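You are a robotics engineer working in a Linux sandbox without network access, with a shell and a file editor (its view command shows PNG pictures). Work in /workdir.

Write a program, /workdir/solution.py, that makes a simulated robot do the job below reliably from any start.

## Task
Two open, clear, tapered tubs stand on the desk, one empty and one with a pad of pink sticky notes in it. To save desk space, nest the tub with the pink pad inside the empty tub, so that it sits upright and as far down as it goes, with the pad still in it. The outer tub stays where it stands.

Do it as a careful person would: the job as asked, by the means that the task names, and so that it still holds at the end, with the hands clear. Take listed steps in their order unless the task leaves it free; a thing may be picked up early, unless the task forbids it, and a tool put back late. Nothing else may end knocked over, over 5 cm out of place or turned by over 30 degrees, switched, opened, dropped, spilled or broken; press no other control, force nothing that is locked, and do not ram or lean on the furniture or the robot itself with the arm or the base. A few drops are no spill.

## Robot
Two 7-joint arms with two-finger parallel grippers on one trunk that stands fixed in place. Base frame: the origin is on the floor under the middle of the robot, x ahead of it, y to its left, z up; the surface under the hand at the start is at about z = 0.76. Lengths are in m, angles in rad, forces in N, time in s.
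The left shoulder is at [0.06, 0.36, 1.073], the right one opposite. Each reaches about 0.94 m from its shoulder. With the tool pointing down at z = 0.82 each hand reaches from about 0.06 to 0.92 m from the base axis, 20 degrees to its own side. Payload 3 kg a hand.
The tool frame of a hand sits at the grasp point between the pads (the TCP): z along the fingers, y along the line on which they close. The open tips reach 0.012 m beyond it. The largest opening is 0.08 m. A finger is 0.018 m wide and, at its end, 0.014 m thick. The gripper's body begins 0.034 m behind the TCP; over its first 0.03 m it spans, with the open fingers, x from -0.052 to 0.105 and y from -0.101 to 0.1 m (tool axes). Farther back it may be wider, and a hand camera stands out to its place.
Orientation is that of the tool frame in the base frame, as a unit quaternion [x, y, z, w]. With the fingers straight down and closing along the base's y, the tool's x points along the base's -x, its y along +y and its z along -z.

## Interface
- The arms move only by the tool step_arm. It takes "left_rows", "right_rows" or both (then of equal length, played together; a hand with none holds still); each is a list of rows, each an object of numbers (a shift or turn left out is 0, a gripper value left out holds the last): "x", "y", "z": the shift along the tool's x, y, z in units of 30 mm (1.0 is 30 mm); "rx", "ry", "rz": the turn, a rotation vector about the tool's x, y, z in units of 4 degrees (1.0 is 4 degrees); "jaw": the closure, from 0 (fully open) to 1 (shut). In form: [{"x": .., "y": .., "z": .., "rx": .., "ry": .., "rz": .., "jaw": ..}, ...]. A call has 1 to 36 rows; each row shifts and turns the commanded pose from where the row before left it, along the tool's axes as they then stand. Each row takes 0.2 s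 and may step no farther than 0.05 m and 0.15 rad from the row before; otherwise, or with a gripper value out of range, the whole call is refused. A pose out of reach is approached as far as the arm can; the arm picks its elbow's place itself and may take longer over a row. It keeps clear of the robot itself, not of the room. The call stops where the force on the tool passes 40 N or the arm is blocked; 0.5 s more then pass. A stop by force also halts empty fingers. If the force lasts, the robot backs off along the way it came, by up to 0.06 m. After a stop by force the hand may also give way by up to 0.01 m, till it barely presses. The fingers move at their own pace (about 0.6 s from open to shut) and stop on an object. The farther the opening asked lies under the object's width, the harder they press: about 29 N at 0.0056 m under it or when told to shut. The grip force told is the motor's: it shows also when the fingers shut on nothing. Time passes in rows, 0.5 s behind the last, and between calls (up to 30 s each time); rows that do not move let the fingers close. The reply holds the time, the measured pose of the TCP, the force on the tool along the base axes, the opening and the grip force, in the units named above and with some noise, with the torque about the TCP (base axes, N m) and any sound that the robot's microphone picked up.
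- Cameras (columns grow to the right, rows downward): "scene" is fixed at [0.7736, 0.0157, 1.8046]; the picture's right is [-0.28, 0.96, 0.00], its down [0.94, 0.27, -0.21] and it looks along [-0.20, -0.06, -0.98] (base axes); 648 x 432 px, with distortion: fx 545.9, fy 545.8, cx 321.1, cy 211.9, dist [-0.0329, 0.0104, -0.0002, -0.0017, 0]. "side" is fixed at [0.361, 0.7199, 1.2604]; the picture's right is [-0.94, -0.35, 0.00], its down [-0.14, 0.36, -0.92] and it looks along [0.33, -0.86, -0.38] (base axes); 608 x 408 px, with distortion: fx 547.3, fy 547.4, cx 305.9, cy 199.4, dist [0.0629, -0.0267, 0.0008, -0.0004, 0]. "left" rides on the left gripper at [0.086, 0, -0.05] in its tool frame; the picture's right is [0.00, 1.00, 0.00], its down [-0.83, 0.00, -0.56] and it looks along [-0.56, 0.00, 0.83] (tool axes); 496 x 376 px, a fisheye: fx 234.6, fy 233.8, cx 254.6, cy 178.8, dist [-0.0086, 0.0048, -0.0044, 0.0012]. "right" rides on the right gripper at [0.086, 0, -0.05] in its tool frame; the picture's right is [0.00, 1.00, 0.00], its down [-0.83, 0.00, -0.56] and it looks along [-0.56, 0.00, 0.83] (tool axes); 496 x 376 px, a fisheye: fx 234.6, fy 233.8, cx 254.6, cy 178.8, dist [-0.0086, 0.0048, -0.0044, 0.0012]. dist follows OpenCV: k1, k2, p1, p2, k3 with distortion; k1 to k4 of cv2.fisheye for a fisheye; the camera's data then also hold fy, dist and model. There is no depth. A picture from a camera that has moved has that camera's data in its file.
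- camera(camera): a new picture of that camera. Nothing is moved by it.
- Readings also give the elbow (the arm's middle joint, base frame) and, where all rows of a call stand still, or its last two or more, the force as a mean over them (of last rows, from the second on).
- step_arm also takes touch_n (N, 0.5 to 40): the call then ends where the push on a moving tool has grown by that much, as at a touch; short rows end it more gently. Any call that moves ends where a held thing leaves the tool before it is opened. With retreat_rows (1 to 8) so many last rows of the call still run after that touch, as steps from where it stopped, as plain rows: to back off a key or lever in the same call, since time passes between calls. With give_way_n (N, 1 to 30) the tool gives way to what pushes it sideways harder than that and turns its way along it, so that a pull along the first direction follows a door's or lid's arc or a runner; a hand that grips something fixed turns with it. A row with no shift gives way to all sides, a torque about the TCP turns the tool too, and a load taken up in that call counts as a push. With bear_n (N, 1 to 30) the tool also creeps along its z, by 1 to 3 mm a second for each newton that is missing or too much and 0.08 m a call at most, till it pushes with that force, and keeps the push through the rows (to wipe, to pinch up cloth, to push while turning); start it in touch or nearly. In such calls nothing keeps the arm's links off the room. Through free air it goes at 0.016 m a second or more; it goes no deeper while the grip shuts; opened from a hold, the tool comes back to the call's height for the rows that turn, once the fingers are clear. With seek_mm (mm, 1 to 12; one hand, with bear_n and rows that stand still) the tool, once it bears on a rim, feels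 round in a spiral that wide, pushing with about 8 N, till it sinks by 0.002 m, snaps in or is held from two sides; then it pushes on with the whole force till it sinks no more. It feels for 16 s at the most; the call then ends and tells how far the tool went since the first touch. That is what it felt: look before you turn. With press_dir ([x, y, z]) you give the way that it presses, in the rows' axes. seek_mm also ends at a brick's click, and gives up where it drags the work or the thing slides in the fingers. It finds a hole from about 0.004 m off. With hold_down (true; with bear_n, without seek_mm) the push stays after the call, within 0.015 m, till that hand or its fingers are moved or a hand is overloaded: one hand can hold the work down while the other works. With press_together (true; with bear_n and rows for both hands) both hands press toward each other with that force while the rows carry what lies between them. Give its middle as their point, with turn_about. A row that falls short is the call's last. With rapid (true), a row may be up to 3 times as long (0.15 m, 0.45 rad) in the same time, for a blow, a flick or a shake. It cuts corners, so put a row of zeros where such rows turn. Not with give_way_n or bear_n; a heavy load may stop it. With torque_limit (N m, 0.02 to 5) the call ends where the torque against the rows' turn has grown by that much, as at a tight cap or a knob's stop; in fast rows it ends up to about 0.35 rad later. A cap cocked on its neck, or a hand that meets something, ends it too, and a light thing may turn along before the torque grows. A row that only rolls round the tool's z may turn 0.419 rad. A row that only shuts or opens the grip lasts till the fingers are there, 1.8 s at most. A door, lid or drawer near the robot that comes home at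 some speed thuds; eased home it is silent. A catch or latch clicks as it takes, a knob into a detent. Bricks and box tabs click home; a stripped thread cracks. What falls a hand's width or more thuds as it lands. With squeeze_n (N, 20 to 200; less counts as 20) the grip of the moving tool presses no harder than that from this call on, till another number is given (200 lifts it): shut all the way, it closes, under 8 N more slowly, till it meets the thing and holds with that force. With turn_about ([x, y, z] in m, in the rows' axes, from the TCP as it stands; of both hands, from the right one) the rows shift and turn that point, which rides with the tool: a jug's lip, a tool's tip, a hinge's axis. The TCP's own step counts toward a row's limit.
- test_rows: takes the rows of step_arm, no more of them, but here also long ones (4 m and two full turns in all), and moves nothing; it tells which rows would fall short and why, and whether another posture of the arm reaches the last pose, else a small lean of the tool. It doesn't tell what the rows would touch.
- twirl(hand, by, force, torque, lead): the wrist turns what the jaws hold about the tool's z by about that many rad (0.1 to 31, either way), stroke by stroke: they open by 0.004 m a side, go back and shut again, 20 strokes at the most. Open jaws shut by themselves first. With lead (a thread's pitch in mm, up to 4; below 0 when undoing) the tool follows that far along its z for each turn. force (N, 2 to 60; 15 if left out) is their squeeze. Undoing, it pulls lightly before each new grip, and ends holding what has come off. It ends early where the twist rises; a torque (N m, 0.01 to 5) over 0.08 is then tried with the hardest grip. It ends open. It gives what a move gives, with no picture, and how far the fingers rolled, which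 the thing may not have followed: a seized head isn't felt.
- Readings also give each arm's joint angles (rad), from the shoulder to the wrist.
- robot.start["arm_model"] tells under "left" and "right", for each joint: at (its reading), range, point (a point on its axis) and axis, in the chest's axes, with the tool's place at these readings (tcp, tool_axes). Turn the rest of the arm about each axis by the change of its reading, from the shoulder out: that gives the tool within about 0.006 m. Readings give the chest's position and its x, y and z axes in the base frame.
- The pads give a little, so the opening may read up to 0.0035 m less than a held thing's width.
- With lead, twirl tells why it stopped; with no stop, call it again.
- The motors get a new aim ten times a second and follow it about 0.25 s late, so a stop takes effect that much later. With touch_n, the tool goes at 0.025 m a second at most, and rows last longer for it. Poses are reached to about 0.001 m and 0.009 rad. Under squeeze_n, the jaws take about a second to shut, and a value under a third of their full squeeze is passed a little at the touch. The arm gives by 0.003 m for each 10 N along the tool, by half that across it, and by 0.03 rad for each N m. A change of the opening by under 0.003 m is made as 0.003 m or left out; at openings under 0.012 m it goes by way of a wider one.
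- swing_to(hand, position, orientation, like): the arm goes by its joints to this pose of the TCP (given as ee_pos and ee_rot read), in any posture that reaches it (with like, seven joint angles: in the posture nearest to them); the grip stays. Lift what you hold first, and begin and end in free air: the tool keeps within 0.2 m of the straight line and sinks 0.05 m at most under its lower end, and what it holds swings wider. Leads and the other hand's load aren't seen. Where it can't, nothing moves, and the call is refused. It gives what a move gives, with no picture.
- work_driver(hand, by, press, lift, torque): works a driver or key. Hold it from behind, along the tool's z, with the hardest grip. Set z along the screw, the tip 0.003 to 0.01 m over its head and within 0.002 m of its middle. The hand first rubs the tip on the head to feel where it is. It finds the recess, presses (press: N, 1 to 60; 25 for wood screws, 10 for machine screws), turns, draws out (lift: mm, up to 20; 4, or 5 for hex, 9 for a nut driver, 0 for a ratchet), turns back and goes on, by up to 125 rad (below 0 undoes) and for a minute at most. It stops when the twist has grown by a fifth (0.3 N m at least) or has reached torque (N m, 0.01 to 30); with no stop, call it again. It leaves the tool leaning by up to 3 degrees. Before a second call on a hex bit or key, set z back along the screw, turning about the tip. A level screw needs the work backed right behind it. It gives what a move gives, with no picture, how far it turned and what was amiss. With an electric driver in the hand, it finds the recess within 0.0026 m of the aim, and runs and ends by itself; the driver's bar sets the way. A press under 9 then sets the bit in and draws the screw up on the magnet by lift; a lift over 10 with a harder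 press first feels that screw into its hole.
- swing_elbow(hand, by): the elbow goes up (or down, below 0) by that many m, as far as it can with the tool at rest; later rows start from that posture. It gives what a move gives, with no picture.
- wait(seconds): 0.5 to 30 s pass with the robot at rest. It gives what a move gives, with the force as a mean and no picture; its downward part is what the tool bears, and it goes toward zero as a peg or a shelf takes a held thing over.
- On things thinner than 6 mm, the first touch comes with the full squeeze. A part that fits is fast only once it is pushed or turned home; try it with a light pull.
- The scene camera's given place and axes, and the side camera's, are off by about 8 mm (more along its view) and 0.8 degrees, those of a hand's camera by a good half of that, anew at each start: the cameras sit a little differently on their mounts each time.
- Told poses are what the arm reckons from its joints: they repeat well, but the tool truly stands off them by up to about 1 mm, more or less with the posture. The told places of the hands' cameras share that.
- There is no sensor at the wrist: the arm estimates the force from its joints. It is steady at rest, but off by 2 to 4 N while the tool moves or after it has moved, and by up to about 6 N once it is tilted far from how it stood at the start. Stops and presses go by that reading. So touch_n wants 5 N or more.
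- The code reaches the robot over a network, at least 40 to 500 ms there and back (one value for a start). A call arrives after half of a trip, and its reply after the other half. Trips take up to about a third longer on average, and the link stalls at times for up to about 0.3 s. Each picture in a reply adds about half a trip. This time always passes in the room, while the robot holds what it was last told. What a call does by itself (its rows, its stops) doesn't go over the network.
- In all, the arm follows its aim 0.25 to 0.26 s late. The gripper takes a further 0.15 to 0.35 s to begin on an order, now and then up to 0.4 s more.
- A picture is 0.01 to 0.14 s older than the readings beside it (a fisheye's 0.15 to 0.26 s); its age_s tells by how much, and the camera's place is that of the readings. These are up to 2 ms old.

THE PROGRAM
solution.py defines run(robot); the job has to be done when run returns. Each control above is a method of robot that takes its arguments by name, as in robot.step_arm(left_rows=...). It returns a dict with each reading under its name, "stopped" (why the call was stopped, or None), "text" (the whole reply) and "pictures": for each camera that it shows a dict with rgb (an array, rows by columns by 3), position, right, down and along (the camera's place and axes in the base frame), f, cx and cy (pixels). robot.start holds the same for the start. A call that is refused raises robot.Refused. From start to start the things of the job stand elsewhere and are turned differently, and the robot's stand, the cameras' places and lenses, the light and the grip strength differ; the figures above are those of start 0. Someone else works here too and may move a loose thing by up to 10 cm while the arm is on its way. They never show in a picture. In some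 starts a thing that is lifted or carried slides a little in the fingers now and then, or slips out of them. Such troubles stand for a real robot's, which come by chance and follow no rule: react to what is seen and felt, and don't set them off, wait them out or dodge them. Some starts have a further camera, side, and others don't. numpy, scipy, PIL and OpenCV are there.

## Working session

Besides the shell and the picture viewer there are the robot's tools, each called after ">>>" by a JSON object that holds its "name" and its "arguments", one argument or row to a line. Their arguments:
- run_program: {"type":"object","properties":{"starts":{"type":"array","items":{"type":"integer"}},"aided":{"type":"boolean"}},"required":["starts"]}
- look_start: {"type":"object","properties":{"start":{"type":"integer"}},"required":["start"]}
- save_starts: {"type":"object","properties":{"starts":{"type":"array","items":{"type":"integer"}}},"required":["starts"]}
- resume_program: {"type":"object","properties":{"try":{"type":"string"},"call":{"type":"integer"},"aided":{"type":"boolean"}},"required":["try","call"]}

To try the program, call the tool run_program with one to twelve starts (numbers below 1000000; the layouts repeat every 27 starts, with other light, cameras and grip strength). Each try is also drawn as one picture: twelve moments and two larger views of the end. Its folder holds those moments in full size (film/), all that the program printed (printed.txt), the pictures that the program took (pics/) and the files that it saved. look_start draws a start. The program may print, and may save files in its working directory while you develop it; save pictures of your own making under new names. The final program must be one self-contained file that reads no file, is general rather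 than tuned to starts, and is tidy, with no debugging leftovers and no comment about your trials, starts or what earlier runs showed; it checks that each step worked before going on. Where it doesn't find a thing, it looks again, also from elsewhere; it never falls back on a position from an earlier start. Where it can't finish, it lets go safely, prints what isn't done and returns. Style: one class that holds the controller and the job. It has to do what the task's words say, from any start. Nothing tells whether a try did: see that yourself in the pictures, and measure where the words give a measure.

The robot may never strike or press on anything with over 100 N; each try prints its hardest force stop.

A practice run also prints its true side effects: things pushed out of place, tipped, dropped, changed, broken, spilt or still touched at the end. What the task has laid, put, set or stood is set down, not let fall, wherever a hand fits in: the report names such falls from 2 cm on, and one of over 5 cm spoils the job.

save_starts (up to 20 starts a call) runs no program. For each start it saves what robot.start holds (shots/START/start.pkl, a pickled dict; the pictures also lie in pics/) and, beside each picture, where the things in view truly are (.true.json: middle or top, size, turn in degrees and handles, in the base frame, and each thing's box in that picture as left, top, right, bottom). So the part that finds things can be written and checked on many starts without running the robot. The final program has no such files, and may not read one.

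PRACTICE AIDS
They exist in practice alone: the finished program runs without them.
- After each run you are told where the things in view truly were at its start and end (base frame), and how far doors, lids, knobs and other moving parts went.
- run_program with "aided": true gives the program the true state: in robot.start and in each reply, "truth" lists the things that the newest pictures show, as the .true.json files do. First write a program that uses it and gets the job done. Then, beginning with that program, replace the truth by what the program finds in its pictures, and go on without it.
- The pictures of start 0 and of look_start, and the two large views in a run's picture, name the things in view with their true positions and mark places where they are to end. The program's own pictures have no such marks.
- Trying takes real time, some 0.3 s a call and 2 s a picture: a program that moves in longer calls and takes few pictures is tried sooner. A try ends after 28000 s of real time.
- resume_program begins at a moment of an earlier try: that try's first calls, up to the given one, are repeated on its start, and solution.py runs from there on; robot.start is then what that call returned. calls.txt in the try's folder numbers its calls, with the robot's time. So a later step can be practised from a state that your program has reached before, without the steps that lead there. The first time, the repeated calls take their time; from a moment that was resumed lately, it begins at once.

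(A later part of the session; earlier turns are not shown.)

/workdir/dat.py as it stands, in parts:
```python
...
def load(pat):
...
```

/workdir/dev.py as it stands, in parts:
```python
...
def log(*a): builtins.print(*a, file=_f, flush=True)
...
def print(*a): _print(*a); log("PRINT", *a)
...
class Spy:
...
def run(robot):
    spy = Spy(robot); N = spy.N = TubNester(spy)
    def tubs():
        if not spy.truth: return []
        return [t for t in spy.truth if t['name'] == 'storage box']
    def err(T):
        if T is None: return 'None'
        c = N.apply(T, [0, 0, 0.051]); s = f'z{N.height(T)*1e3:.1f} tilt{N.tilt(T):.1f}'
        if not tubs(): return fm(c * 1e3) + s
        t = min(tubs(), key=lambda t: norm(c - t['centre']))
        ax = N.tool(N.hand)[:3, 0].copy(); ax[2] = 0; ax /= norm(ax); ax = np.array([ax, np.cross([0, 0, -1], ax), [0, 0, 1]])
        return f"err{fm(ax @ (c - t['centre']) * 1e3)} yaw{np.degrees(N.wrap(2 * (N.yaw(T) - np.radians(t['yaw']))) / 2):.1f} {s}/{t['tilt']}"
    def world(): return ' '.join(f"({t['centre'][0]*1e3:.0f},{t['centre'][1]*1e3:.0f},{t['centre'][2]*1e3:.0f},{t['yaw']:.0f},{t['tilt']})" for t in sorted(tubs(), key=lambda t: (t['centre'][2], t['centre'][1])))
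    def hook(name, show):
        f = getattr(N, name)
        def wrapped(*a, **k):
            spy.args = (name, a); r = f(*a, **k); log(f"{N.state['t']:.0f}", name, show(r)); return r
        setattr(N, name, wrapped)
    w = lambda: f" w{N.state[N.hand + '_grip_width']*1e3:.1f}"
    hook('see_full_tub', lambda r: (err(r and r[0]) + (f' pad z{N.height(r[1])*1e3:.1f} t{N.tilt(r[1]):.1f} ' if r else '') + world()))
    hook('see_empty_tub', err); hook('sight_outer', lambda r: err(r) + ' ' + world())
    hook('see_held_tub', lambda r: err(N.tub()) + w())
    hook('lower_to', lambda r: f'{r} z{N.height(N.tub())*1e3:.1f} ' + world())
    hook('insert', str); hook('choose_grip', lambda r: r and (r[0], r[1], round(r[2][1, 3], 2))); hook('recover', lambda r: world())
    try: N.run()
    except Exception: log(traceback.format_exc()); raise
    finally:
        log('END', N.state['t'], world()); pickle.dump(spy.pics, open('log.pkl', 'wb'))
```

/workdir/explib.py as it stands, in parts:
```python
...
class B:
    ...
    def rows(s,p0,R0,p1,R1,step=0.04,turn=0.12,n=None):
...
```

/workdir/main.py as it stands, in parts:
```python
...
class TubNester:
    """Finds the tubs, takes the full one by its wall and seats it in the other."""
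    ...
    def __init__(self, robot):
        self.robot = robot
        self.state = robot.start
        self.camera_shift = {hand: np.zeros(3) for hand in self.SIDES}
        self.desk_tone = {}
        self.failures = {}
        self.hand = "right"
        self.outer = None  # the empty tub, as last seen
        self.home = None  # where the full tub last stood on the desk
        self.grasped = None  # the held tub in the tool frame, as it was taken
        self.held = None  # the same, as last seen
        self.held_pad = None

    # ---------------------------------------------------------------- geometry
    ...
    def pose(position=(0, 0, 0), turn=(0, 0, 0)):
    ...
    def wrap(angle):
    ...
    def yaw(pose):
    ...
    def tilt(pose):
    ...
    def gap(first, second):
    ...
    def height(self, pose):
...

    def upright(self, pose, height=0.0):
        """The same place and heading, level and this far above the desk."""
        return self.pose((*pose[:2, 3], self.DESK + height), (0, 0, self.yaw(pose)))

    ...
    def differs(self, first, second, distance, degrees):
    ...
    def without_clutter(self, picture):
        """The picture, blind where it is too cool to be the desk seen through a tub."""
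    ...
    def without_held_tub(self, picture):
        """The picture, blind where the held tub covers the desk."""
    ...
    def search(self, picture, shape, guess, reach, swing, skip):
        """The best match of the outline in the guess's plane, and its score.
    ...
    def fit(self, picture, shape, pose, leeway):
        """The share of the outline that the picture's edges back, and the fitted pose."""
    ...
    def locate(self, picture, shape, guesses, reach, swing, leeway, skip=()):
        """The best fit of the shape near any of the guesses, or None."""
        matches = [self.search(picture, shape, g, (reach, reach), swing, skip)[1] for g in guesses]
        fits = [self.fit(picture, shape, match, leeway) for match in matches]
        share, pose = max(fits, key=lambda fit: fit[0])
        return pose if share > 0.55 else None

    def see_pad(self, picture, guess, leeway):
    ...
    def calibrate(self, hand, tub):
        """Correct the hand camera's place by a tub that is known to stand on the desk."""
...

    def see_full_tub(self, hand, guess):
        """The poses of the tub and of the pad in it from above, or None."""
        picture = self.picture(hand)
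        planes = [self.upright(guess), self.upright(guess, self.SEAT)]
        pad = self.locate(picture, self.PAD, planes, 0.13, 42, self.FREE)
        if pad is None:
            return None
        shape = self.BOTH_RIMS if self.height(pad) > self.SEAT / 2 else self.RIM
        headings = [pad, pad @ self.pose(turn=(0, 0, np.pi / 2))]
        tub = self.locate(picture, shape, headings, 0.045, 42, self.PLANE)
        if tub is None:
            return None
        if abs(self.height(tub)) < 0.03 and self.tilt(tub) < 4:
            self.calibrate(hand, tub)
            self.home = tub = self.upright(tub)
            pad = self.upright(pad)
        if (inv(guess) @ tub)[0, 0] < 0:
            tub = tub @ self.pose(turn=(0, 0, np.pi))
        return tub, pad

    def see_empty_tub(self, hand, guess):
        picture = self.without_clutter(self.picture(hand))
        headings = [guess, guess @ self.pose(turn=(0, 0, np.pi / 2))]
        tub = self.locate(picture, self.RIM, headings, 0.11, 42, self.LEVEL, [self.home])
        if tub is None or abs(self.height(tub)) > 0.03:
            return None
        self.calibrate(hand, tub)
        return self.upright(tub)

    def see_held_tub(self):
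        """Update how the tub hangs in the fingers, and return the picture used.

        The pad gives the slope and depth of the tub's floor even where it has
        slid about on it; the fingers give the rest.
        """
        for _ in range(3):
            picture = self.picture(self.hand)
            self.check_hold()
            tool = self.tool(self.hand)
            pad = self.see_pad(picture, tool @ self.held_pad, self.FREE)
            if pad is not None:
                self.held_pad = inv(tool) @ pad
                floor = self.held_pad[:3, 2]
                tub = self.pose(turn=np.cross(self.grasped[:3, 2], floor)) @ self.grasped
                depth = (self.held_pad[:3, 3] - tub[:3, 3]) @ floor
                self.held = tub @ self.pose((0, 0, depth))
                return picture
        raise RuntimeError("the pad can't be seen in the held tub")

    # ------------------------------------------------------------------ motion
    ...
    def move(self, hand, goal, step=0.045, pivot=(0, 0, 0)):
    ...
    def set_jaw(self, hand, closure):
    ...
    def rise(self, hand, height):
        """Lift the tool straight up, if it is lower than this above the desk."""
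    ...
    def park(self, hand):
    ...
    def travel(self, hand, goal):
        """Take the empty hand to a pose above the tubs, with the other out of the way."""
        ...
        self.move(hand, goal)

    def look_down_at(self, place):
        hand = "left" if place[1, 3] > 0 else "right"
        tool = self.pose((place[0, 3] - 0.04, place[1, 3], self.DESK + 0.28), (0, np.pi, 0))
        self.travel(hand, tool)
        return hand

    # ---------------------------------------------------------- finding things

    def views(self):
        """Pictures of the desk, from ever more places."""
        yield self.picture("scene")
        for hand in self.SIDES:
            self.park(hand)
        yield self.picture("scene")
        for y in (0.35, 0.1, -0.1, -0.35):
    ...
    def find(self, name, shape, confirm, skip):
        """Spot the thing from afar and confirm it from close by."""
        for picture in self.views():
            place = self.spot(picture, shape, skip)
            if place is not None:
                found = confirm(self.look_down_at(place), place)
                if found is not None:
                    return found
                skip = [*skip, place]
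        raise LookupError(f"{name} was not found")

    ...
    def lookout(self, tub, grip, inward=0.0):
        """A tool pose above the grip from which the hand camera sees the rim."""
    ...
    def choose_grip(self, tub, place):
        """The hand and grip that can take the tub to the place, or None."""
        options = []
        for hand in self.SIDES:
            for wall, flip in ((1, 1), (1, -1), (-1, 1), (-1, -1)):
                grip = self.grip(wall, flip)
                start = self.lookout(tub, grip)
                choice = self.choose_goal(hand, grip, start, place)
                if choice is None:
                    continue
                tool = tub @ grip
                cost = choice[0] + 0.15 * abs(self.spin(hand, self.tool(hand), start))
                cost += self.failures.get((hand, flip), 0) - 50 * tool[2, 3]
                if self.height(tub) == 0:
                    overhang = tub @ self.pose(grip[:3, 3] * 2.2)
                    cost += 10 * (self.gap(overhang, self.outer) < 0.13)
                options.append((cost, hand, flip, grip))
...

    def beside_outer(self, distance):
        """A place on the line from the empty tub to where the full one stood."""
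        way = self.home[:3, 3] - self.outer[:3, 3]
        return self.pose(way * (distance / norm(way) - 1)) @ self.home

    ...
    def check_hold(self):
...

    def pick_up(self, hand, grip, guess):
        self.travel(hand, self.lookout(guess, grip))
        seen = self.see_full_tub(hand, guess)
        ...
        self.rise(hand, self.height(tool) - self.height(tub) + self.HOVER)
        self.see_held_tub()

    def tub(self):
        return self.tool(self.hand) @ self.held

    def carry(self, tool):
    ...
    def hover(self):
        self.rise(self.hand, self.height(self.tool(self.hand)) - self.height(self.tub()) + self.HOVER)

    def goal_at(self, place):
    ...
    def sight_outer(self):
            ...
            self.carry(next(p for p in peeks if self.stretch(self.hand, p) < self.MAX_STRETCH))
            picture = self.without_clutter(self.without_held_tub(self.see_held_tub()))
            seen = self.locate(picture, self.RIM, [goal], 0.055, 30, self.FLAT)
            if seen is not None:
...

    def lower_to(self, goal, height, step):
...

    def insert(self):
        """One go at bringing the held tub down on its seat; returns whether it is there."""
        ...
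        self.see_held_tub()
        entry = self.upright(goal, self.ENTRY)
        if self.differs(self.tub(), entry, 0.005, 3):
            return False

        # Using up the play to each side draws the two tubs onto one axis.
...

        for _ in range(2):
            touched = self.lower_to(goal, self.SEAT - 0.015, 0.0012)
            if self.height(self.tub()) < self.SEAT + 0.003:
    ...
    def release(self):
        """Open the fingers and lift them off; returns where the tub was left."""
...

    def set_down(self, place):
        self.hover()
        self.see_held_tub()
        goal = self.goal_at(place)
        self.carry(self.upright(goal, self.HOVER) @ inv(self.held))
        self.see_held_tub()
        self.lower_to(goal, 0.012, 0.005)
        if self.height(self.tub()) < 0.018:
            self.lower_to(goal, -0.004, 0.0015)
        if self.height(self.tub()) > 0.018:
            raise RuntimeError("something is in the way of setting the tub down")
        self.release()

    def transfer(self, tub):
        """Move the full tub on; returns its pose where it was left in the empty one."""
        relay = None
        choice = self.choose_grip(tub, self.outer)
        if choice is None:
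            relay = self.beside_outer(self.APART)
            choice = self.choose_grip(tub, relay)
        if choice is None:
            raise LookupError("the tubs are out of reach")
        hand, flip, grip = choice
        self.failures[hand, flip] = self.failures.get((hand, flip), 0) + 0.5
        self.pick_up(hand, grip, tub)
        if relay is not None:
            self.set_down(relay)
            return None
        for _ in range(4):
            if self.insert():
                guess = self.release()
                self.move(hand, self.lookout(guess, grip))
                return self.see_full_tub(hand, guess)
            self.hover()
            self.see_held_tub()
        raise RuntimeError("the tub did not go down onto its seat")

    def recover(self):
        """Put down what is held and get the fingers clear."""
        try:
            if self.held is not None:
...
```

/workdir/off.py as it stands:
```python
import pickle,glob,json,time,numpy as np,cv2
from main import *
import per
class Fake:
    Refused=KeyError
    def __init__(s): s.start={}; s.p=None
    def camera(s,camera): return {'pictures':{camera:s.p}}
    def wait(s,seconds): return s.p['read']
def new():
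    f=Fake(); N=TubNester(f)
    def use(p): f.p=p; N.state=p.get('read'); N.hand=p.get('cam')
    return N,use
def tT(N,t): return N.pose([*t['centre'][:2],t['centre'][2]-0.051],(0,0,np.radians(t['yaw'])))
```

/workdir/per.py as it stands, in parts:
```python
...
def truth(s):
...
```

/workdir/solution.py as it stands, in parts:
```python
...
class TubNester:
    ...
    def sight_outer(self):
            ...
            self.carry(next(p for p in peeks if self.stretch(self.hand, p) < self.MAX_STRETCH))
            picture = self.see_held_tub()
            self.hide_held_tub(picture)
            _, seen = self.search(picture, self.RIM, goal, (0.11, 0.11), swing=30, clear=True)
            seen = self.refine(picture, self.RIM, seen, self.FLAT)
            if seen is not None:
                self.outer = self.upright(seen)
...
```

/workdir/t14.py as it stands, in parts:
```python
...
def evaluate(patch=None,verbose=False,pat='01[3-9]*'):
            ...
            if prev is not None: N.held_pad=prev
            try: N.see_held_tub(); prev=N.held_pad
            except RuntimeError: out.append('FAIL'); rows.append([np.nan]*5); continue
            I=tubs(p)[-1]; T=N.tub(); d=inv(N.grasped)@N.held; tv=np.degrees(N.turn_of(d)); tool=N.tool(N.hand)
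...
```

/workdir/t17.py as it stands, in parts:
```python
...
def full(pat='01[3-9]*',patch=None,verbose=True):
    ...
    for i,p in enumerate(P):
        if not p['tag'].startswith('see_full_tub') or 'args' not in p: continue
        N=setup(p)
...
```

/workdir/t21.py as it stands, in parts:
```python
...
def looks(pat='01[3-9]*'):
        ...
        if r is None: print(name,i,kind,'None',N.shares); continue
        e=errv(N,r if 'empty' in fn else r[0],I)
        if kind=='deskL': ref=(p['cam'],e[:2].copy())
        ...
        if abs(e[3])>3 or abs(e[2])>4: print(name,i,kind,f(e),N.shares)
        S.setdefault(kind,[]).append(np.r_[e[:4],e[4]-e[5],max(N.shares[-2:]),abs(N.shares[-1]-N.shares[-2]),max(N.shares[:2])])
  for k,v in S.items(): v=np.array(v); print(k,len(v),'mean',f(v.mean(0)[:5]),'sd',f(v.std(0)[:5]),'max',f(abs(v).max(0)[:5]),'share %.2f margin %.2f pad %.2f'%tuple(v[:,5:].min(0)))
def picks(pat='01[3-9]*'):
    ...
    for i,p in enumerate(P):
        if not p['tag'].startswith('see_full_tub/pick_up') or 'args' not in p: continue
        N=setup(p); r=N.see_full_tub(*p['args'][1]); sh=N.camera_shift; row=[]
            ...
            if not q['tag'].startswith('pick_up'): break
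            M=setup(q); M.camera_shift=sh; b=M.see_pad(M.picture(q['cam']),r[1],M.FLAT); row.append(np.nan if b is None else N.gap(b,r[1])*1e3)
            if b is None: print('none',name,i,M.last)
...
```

View /workdir/v.png

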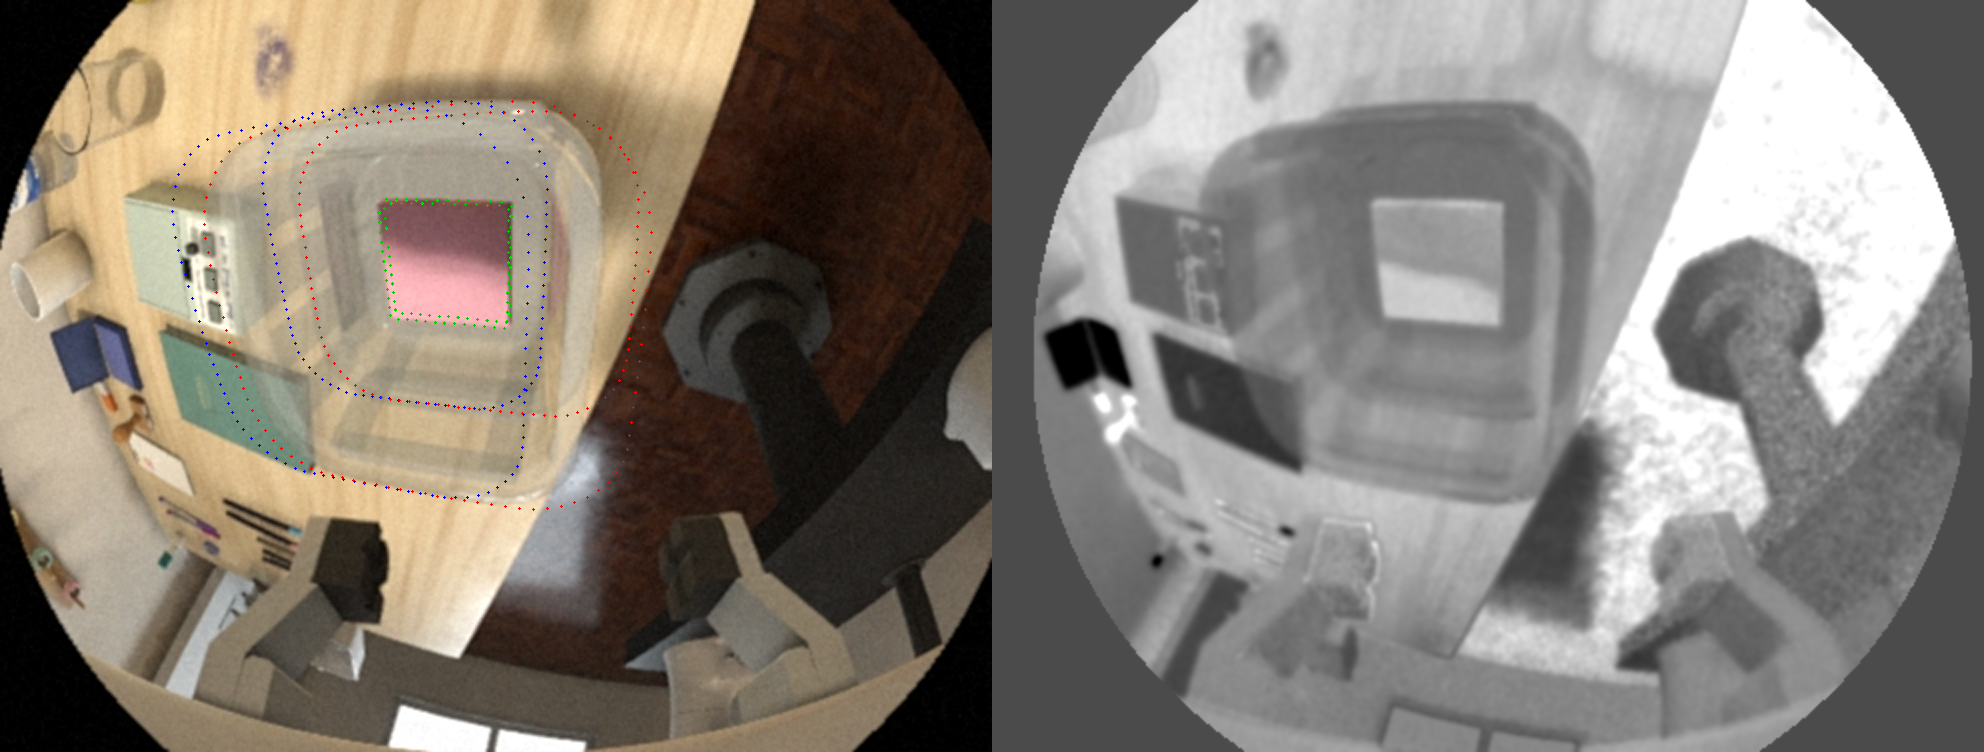

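```bash
cd /workdir && python - <<'E'
s=open('main.py').read()
def rep(a,b):
    global s
    assert s.count(a)==1,(s.count(a),a)
    s=s.replace(a,b)
def between(a,b,new):
    global s
    i=s.index(a); j=s.index(b,i); s=s[:i]+new+s[j:]
rep('''        fits = [self.fit(picture, shape, match, leeway) for match in matches]''','''        fits = [self.fit(picture, shape, start, leeway) for start in guesses + matches]''')
rep('''        self.failures = {}
''','''        self.troubles = (RuntimeError, robot.Refused)
        self.grips_tried = []
''')
rep('''        self.grasped = None  #''','''        self.pad = None  # the pad, as last seen from above
        self.grasped = None  #''')
rep('''        self.held_pad = None
''','''        self.held_pad = None  # the pad in the tool frame
''')
between('''    def see_full_tub(''','''    def see_empty_tub''','''    def see_full_tub(self, hand, guess):
        """The tub with the pad in it, seen from above, or None."""
        picture = self.picture(hand)
        planes = [self.upright(guess), self.upright(guess, self.SEAT)]
        pad = self.locate(picture, self.PAD, planes, 0.13, 42, self.FREE)
        if pad is None:
            return None
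        shape = self.BOTH_RIMS if self.is_raised(pad) else self.RIM
        headings = [pad, pad @ self.pose(turn=(0, 0, np.pi / 2))]
        tub = self.locate(picture, shape, headings, 0.045, 42, self.PLANE)
        if tub is None:
            return None
        if (inv(guess) @ tub)[0, 0] < 0:
            tub = tub @ self.pose(turn=(0, 0, np.pi))
        if not self.is_raised(tub) and self.tilt(tub) < 4:
            self.calibrate(hand, tub)
            tub, pad = self.upright(tub), self.upright(pad)
        if self.home is None or not self.is_raised(tub):
            self.home = self.upright(tub)
        self.pad = pad
        return tub

''')
rep('''        if tub is None or abs(self.height(tub)) > 0.03:''','''        if tub is None or abs(self.height(tub)) > self.SEAT / 2:''')
rep('''    def upright(self, pose''','''    def is_raised(self, tub):
        return self.height(tub) > self.SEAT / 2

    def is_nested(self, tub):
        return abs(self.height(tub) - self.SEAT) < 0.005 and self.tilt(tub) < 3

    def upright(self, pose''')
rep('''        """Update how the tub hangs in the fingers, and return the picture used.
''','''        """Update how the tub hangs in the fingers; returns the picture used, or None.
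''')
rep('''        raise RuntimeError("the pad can't be seen in the held tub")
''','''        return None
''')
between('''    def look_down_at(''','''    # ---------------------------------------------------------- finding''','''    def look_down_at(self, place, back=0.04):
        """Bring the nearer hand's camera over the place; returns that hand."""
        x, y = place[:2, 3]
        hand = "left" if y > 0 else "right"
        self.travel(hand, self.pose((min(x, 0.78) - back, y, self.DESK + 0.28), (0, np.pi, 0)))
        return hand

''')
rep('''            if place is not None:
                found = confirm(self.look_down_at(place), place)
                if found is not None:
                    return found
                skip = [*skip, place]
''','''            if place is None:
                continue
            for back in (0.04, 0.08):
                found = confirm(self.look_down_at(place, back), place)
                if found is not None:
                    return found
            skip = [*skip, place]
''')
rep('''                cost += self.failures.get((hand, flip), 0) - 50 * tool[2, 3]
                if self.height(tub) == 0:
''','''                cost += 0.5 * self.grips_tried.count((hand, flip)) - 50 * tool[2, 3]
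                if not self.is_raised(tub):
''')
rep('''        return self.pose(way * (distance / norm(way) - 1)) @ self.home''','''        return self.pose(way * (distance / (norm(way) + 1e-9) - 1)) @ self.home''')
between('''    def pick_up(''','''    def tub(self):''','''    def pick_up(self, tub, grip):
        """Take the tub by its wall, watching the pad for any move, and lift it."""
        hand = self.hand
        self.set_jaw(hand, self.AJAR)
        for above in (0.045, 0.0):
            self.move(hand, tub @ self.pose((0, 0, above)) @ grip, 0.015)
            before = self.see_pad(self.picture(hand), self.pad, self.FLAT)
            if before is None or self.gap(before, self.pad) > 0.007:
                raise RuntimeError("the tub moved as the hand came down")
        self.set_jaw(hand, 1.0)
        after = self.see_pad(self.picture(hand), before, self.FLAT)
        if after is None or self.gap(after, before) > 0.02:
            raise RuntimeError("the tub did not come to rest between the fingers")
        self.check_hold()
        tool = self.tool(hand)
        self.held = self.grasped = inv(tool) @ self.pose(after[:3, 3] - before[:3, 3]) @ tub
        self.held_pad = inv(tool) @ after
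        self.hover()
        if self.see_held_tub() is None:
            raise RuntimeError("the pad can't be seen in the lifted tub")

''')
rep('''        self.rise(self.hand, self.height(self.tool(self.hand)) - self.height(self.tub()) + self.HOVER)
''','''        hang = self.height(self.tool(self.hand)) - self.height(self.tub())
        self.rise(self.hand, self.HOVER + hang)
''')
rep('''            picture = self.without_clutter(self.without_held_tub(self.see_held_tub()))
''','''            picture = self.see_held_tub()
            if picture is None:
                raise RuntimeError("the pad can't be seen in the carried tub")
            picture = self.without_clutter(self.without_held_tub(picture))
''')
rep('''        self.see_held_tub()
        entry = self.upright(goal, self.ENTRY)
        if self.differs(self.tub(), entry, 0.005, 3):
            return False
''','''        entry = self.upright(goal, self.ENTRY)
        if not self.hangs_at(entry):
            return False
''')
rep('''        self.see_held_tub()
        return touched and not self.differs(self.tub(), self.upright(goal, self.SEAT), 0.009, 3.5)
''','''        return touched and self.hangs_at(self.upright(goal, self.SEAT))
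''')
rep('self.SEAT - 0.015, 0.0012','self.SEAT - 0.01, 0.0012')
rep('''    def insert(self):''','''    def hangs_at(self, goal):
        return self.see_held_tub() is not None and not self.differs(self.tub(), goal, 0.005, 3)

    def insert(self):''')
i=s.index('    def set_down(')
s=s[:i]+'''    def set_down(self, place):
        self.hover()
        goal = self.goal_at(place)
        self.carry(self.upright(goal, self.HOVER) @ inv(self.held))
        self.see_held_tub()
        self.lower_to(goal, 0.012, 0.005)
        if self.height(self.tub()) < 0.018:
            self.lower_to(goal, -0.004, 0.0015)
        if self.height(self.tub()) > 0.018:
            raise RuntimeError("something is in the way of setting the tub down")
        self.release()

    def transfer(self, guess):
        """Move the full tub on toward the empty one; returns where it is then seen, or None."""
        if self.outer is None or not self.is_raised(guess):
            self.outer = self.find("the empty tub", self.RIM, self.see_empty_tub, [guess])
        relay = None
        choice = self.choose_grip(guess, self.outer)
        if choice is None:
            relay = self.beside_outer(self.APART)
            choice = self.choose_grip(guess, relay)
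        if choice is None:
            raise LookupError("the tubs are out of reach")
        hand, flip, grip = choice
        self.travel(hand, self.lookout(guess, grip))
        self.grips_tried.append((hand, flip))
        tub = self.see_full_tub(hand, guess)
        if tub is None or self.is_nested(tub) or self.differs(tub, guess, 0.03, 12):
            return tub
        self.pick_up(tub, grip)
        if relay is not None:
            self.set_down(relay)
            return None
        for _ in range(4):
            if self.insert():
                guess = self.release()
                self.move(hand, self.lookout(guess, grip))
                return self.see_full_tub(hand, guess)
            self.hover()
            self.see_held_tub()
        raise RuntimeError("the tub did not go down onto its seat")

    def recover(self):
        """Put down what is held and get the fingers clear."""
        try:
            if self.held is not None:
                self.check_hold()
                self.set_down(self.beside_outer(max(self.APART, self.gap(self.home, self.outer))))
        except self.troubles as trouble:
            print(f"While putting the tub back: {trouble}.")
            if self.held is not None:
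                self.lower_to(self.tub(), -0.004, 0.004)
        self.held = None
        self.set_jaw(self.hand, self.AJAR)
        self.rise(self.hand, 0.28)

    def nest(self):
        tub = None
        for _ in range(self.ATTEMPTS):
            try:
                if tub is None:
                    tub = self.find("the tub with the pad", self.PAD, self.see_full_tub, [])
                if not self.is_nested(tub):
                    tub = self.transfer(tub)
                if tub is not None and self.is_nested(tub):
                    self.park(self.hand)
                    return
            except self.troubles as trouble:
                print(f"Starting again: {trouble}.")
                tub = None
                self.recover()
        raise LookupError("the attempts to seat the tub ran out")

    def run(self):
        try:
            self.nest()
            print("Done: the tub with the pad sits upright and fully down in the other.")
        except (LookupError, *self.troubles) as trouble:
            print(f"Not done: the tubs were not seen to be nested; {trouble}.")


def run(robot):
    TubNester(robot).run()
'''
open('main.py','w').write(s)
d=open('dev.py').read()
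d=d.replace("""(err(r and r[0]) + (f' pad z{N.height(r[1])*1e3:.1f} t{N.tilt(r[1]):.1f} ' if r else '') + world())""","""(err(r) + (f' pad z{N.height(N.pad)*1e3:.1f} t{N.tilt(N.pad):.1f} ' if r is not None else '') + world())""")
d=d.replace("lambda r: err(N.tub()) + w()","lambda r: ('' if r else 'UNSEEN ') + err(N.tub()) + w()")
open('dev.py','w').write(d)
t=open('t21.py').read()
t=t.replace("r if 'empty' in fn else r[0]","r").replace("r[1],M.FLAT","N.pad,M.FLAT").replace("N.gap(b,r[1])","N.gap(b,N.pad)").replace("max(N.shares[-2:]),abs(N.shares[-1]-N.shares[-2]),max(N.shares[:2])","max(N.shares[-4:]),abs(max(N.shares[-1],N.shares[-3])-max(N.shares[-2],N.shares[-4])),max(N.shares[:4])")
open('t21.py','w').write(t)
t=open('t14.py').read()
t=t.replace("""            try: N.see_held_tub(); prev=N.held_pad
            except RuntimeError: out.append('FAIL'); rows.append([np.nan]*5); continue""","""            try: ok=N.see_held_tub(); prev=N.held_pad
            except RuntimeError: ok=None
            if ok is None: out.append('FAIL'); rows.append([np.nan]*5); continue""").replace("p['tag'].startswith('see_full_tub/pick_up')","p['tag'].startswith('pick_up') and P[P.index(p) if 0 else [id(x) for x in P].index(id(p))-1]['tag'].startswith('see_full')")
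open('t14.py','w').write(t)
t=open('t21.py').read()
t=t.replace("if not p['tag'].startswith('see_full_tub/pick_up') or","if not p['tag'].startswith('see_full_tub') or")
open('t21.py','w').write(t)
E
cat > t6.py <<'E'
from off import *
W=[]
for s in range(40):
    N,use=new(); P=per.load(s); O,A=per.truth(s); p=dict(P['scene'],cam='scene'); use(p); p=N.picture('scene'); mid=N.pose((0.7,0,0.76)); t=time.process_time()
    a,pa=N.search(p,N.PAD,mid,(0.25,0.55),90,[]); a2,_=N.search(p,N.PAD,mid,(0.25,0.55),90,[pa]); p=N.without_clutter(p)
    o,po=N.search(p,N.RIM,mid,(0.25,0.55),90,[pa]); o2,_=N.search(p,N.RIM,mid,(0.25,0.55),90,[pa,po])
    W.append((s,a,a2,norm(pa[:2,3]-A[:2])*1e3,o,o2,norm(po[:2,3]-O[:2])*1e3,abs(np.degrees(N.wrap(2*(N.yaw(po)-O[2]))/2)),(time.process_time()-t)/4))
np.set_printoptions(precision=2,suppress=True,linewidth=150); W=np.array(W); print('s padscore 2nd err | rimscore 2nd err yawerr time'); print(np.percentile(W,[0,5,50,95,100],axis=0)); print(W[(W[:,3]>35)|(W[:,6]>35)|(W[:,7]>10)|(W[:,4]<0.45)])
E
python t21.py; python t6.py
```

```text
n 67 fail 0 dz -0.7±0.9 droop 0.00±0.81 max 2.6 pitch -0.22±0.67 max 1.7
peek 17 sd [  3.2   1.6   0.7] max [ 11.0   3.7   2.0] frac [0.72, 0.78, 0.8, 0.84] pin 8.9 false 0 102
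deskD 13 mean [ -1.0  -2.7  -0.0  -0.3   0.0] sd [  3.4   3.4   0.0   0.4   0.0] max [  6.8   8.4   0.0   1.4   0.0] share 0.81 margin 0.12 pad 0.98
emptyD 13 mean [  0.7  -0.5  -0.0   0.0   0.0] sd [  4.9   3.2   0.0   0.5   0.0] max [ 13.0   5.6   0.0   0.9   0.0] share 0.80 margin 0.24 pad 0.80
deskL 13 mean [  1.3  -0.5  -0.0  -0.0   0.0] sd [  5.1   3.4   0.0   0.3   0.0] max [ 13.3   6.4   0.0   0.6   0.0] share 0.80 margin 0.15 pad 0.98
nestL 28 mean [ -0.7  -0.2   0.6  -0.1  -0.0] sd [  2.1   0.9   1.4   0.6   0.7] max [  6.8   2.2   3.3   1.3   1.2] share 0.67 margin 0.16 pad 0.98
nestD 7 mean [ -0.4   0.0   0.7  -0.1   0.3] sd [  0.8   0.1   0.6   0.2   0.1] max [  1.9   0.2   1.2   0.4   0.4] share 0.72 margin 0.07 pad 1.00
pad gaps at pick 18 [  1.3   1.2   2.6] [  2.4   2.2   5.0]
s padscore 2nd err | rimscore 2nd err yawerr time
[[ 0.    0.63  0.22  3.16  0.45  0.28  3.61  0.    0.32]
 [ 1.95  0.65  0.26  3.61  0.55  0.3   4.96  0.    0.32]
 [19.5   0.7   0.29 10.72  0.67  0.34 11.42  1.    0.38]
 [37.05  0.71  0.37 22.32  0.73  0.4  21.38  3.    0.49]
 [39.    0.72  0.4  31.38  0.76  0.41 31.76  3.    0.5 ]]
[]
```

```bash
cd /workdir && cat main.py dev.py > solution.py; cp main.py main_v2.py; cat > summ.py <<'E'
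import sys,glob,re
for f in sorted(glob.glob(f'runs/{sys.argv[1]}*/log.txt'),key=lambda f:int(f.split('start')[1].split('/')[0])):
    L=open(f).read().splitlines()
    w=[float(m) for l in L for m in re.findall(r' w([\d.]+)$',l)]
    fin=[l for l in L if 'see_full_tub' in l][-1]
    print(f.split('/')[1][4:].ljust(9),'ins',''.join(l.split()[-1][0] for l in L if ' insert ' in l),'w',min(w,default=0),max(w,default=0),'none',sum('None' in l or 'UNSEEN' in l for l in L),re.findall(r'z\S+ tilt\S+',fin),L[-1][4:],[l[6:50] for l in L if 'PRINT' in l and 'Done:' not in l])
E
```

```text
(no output)
```

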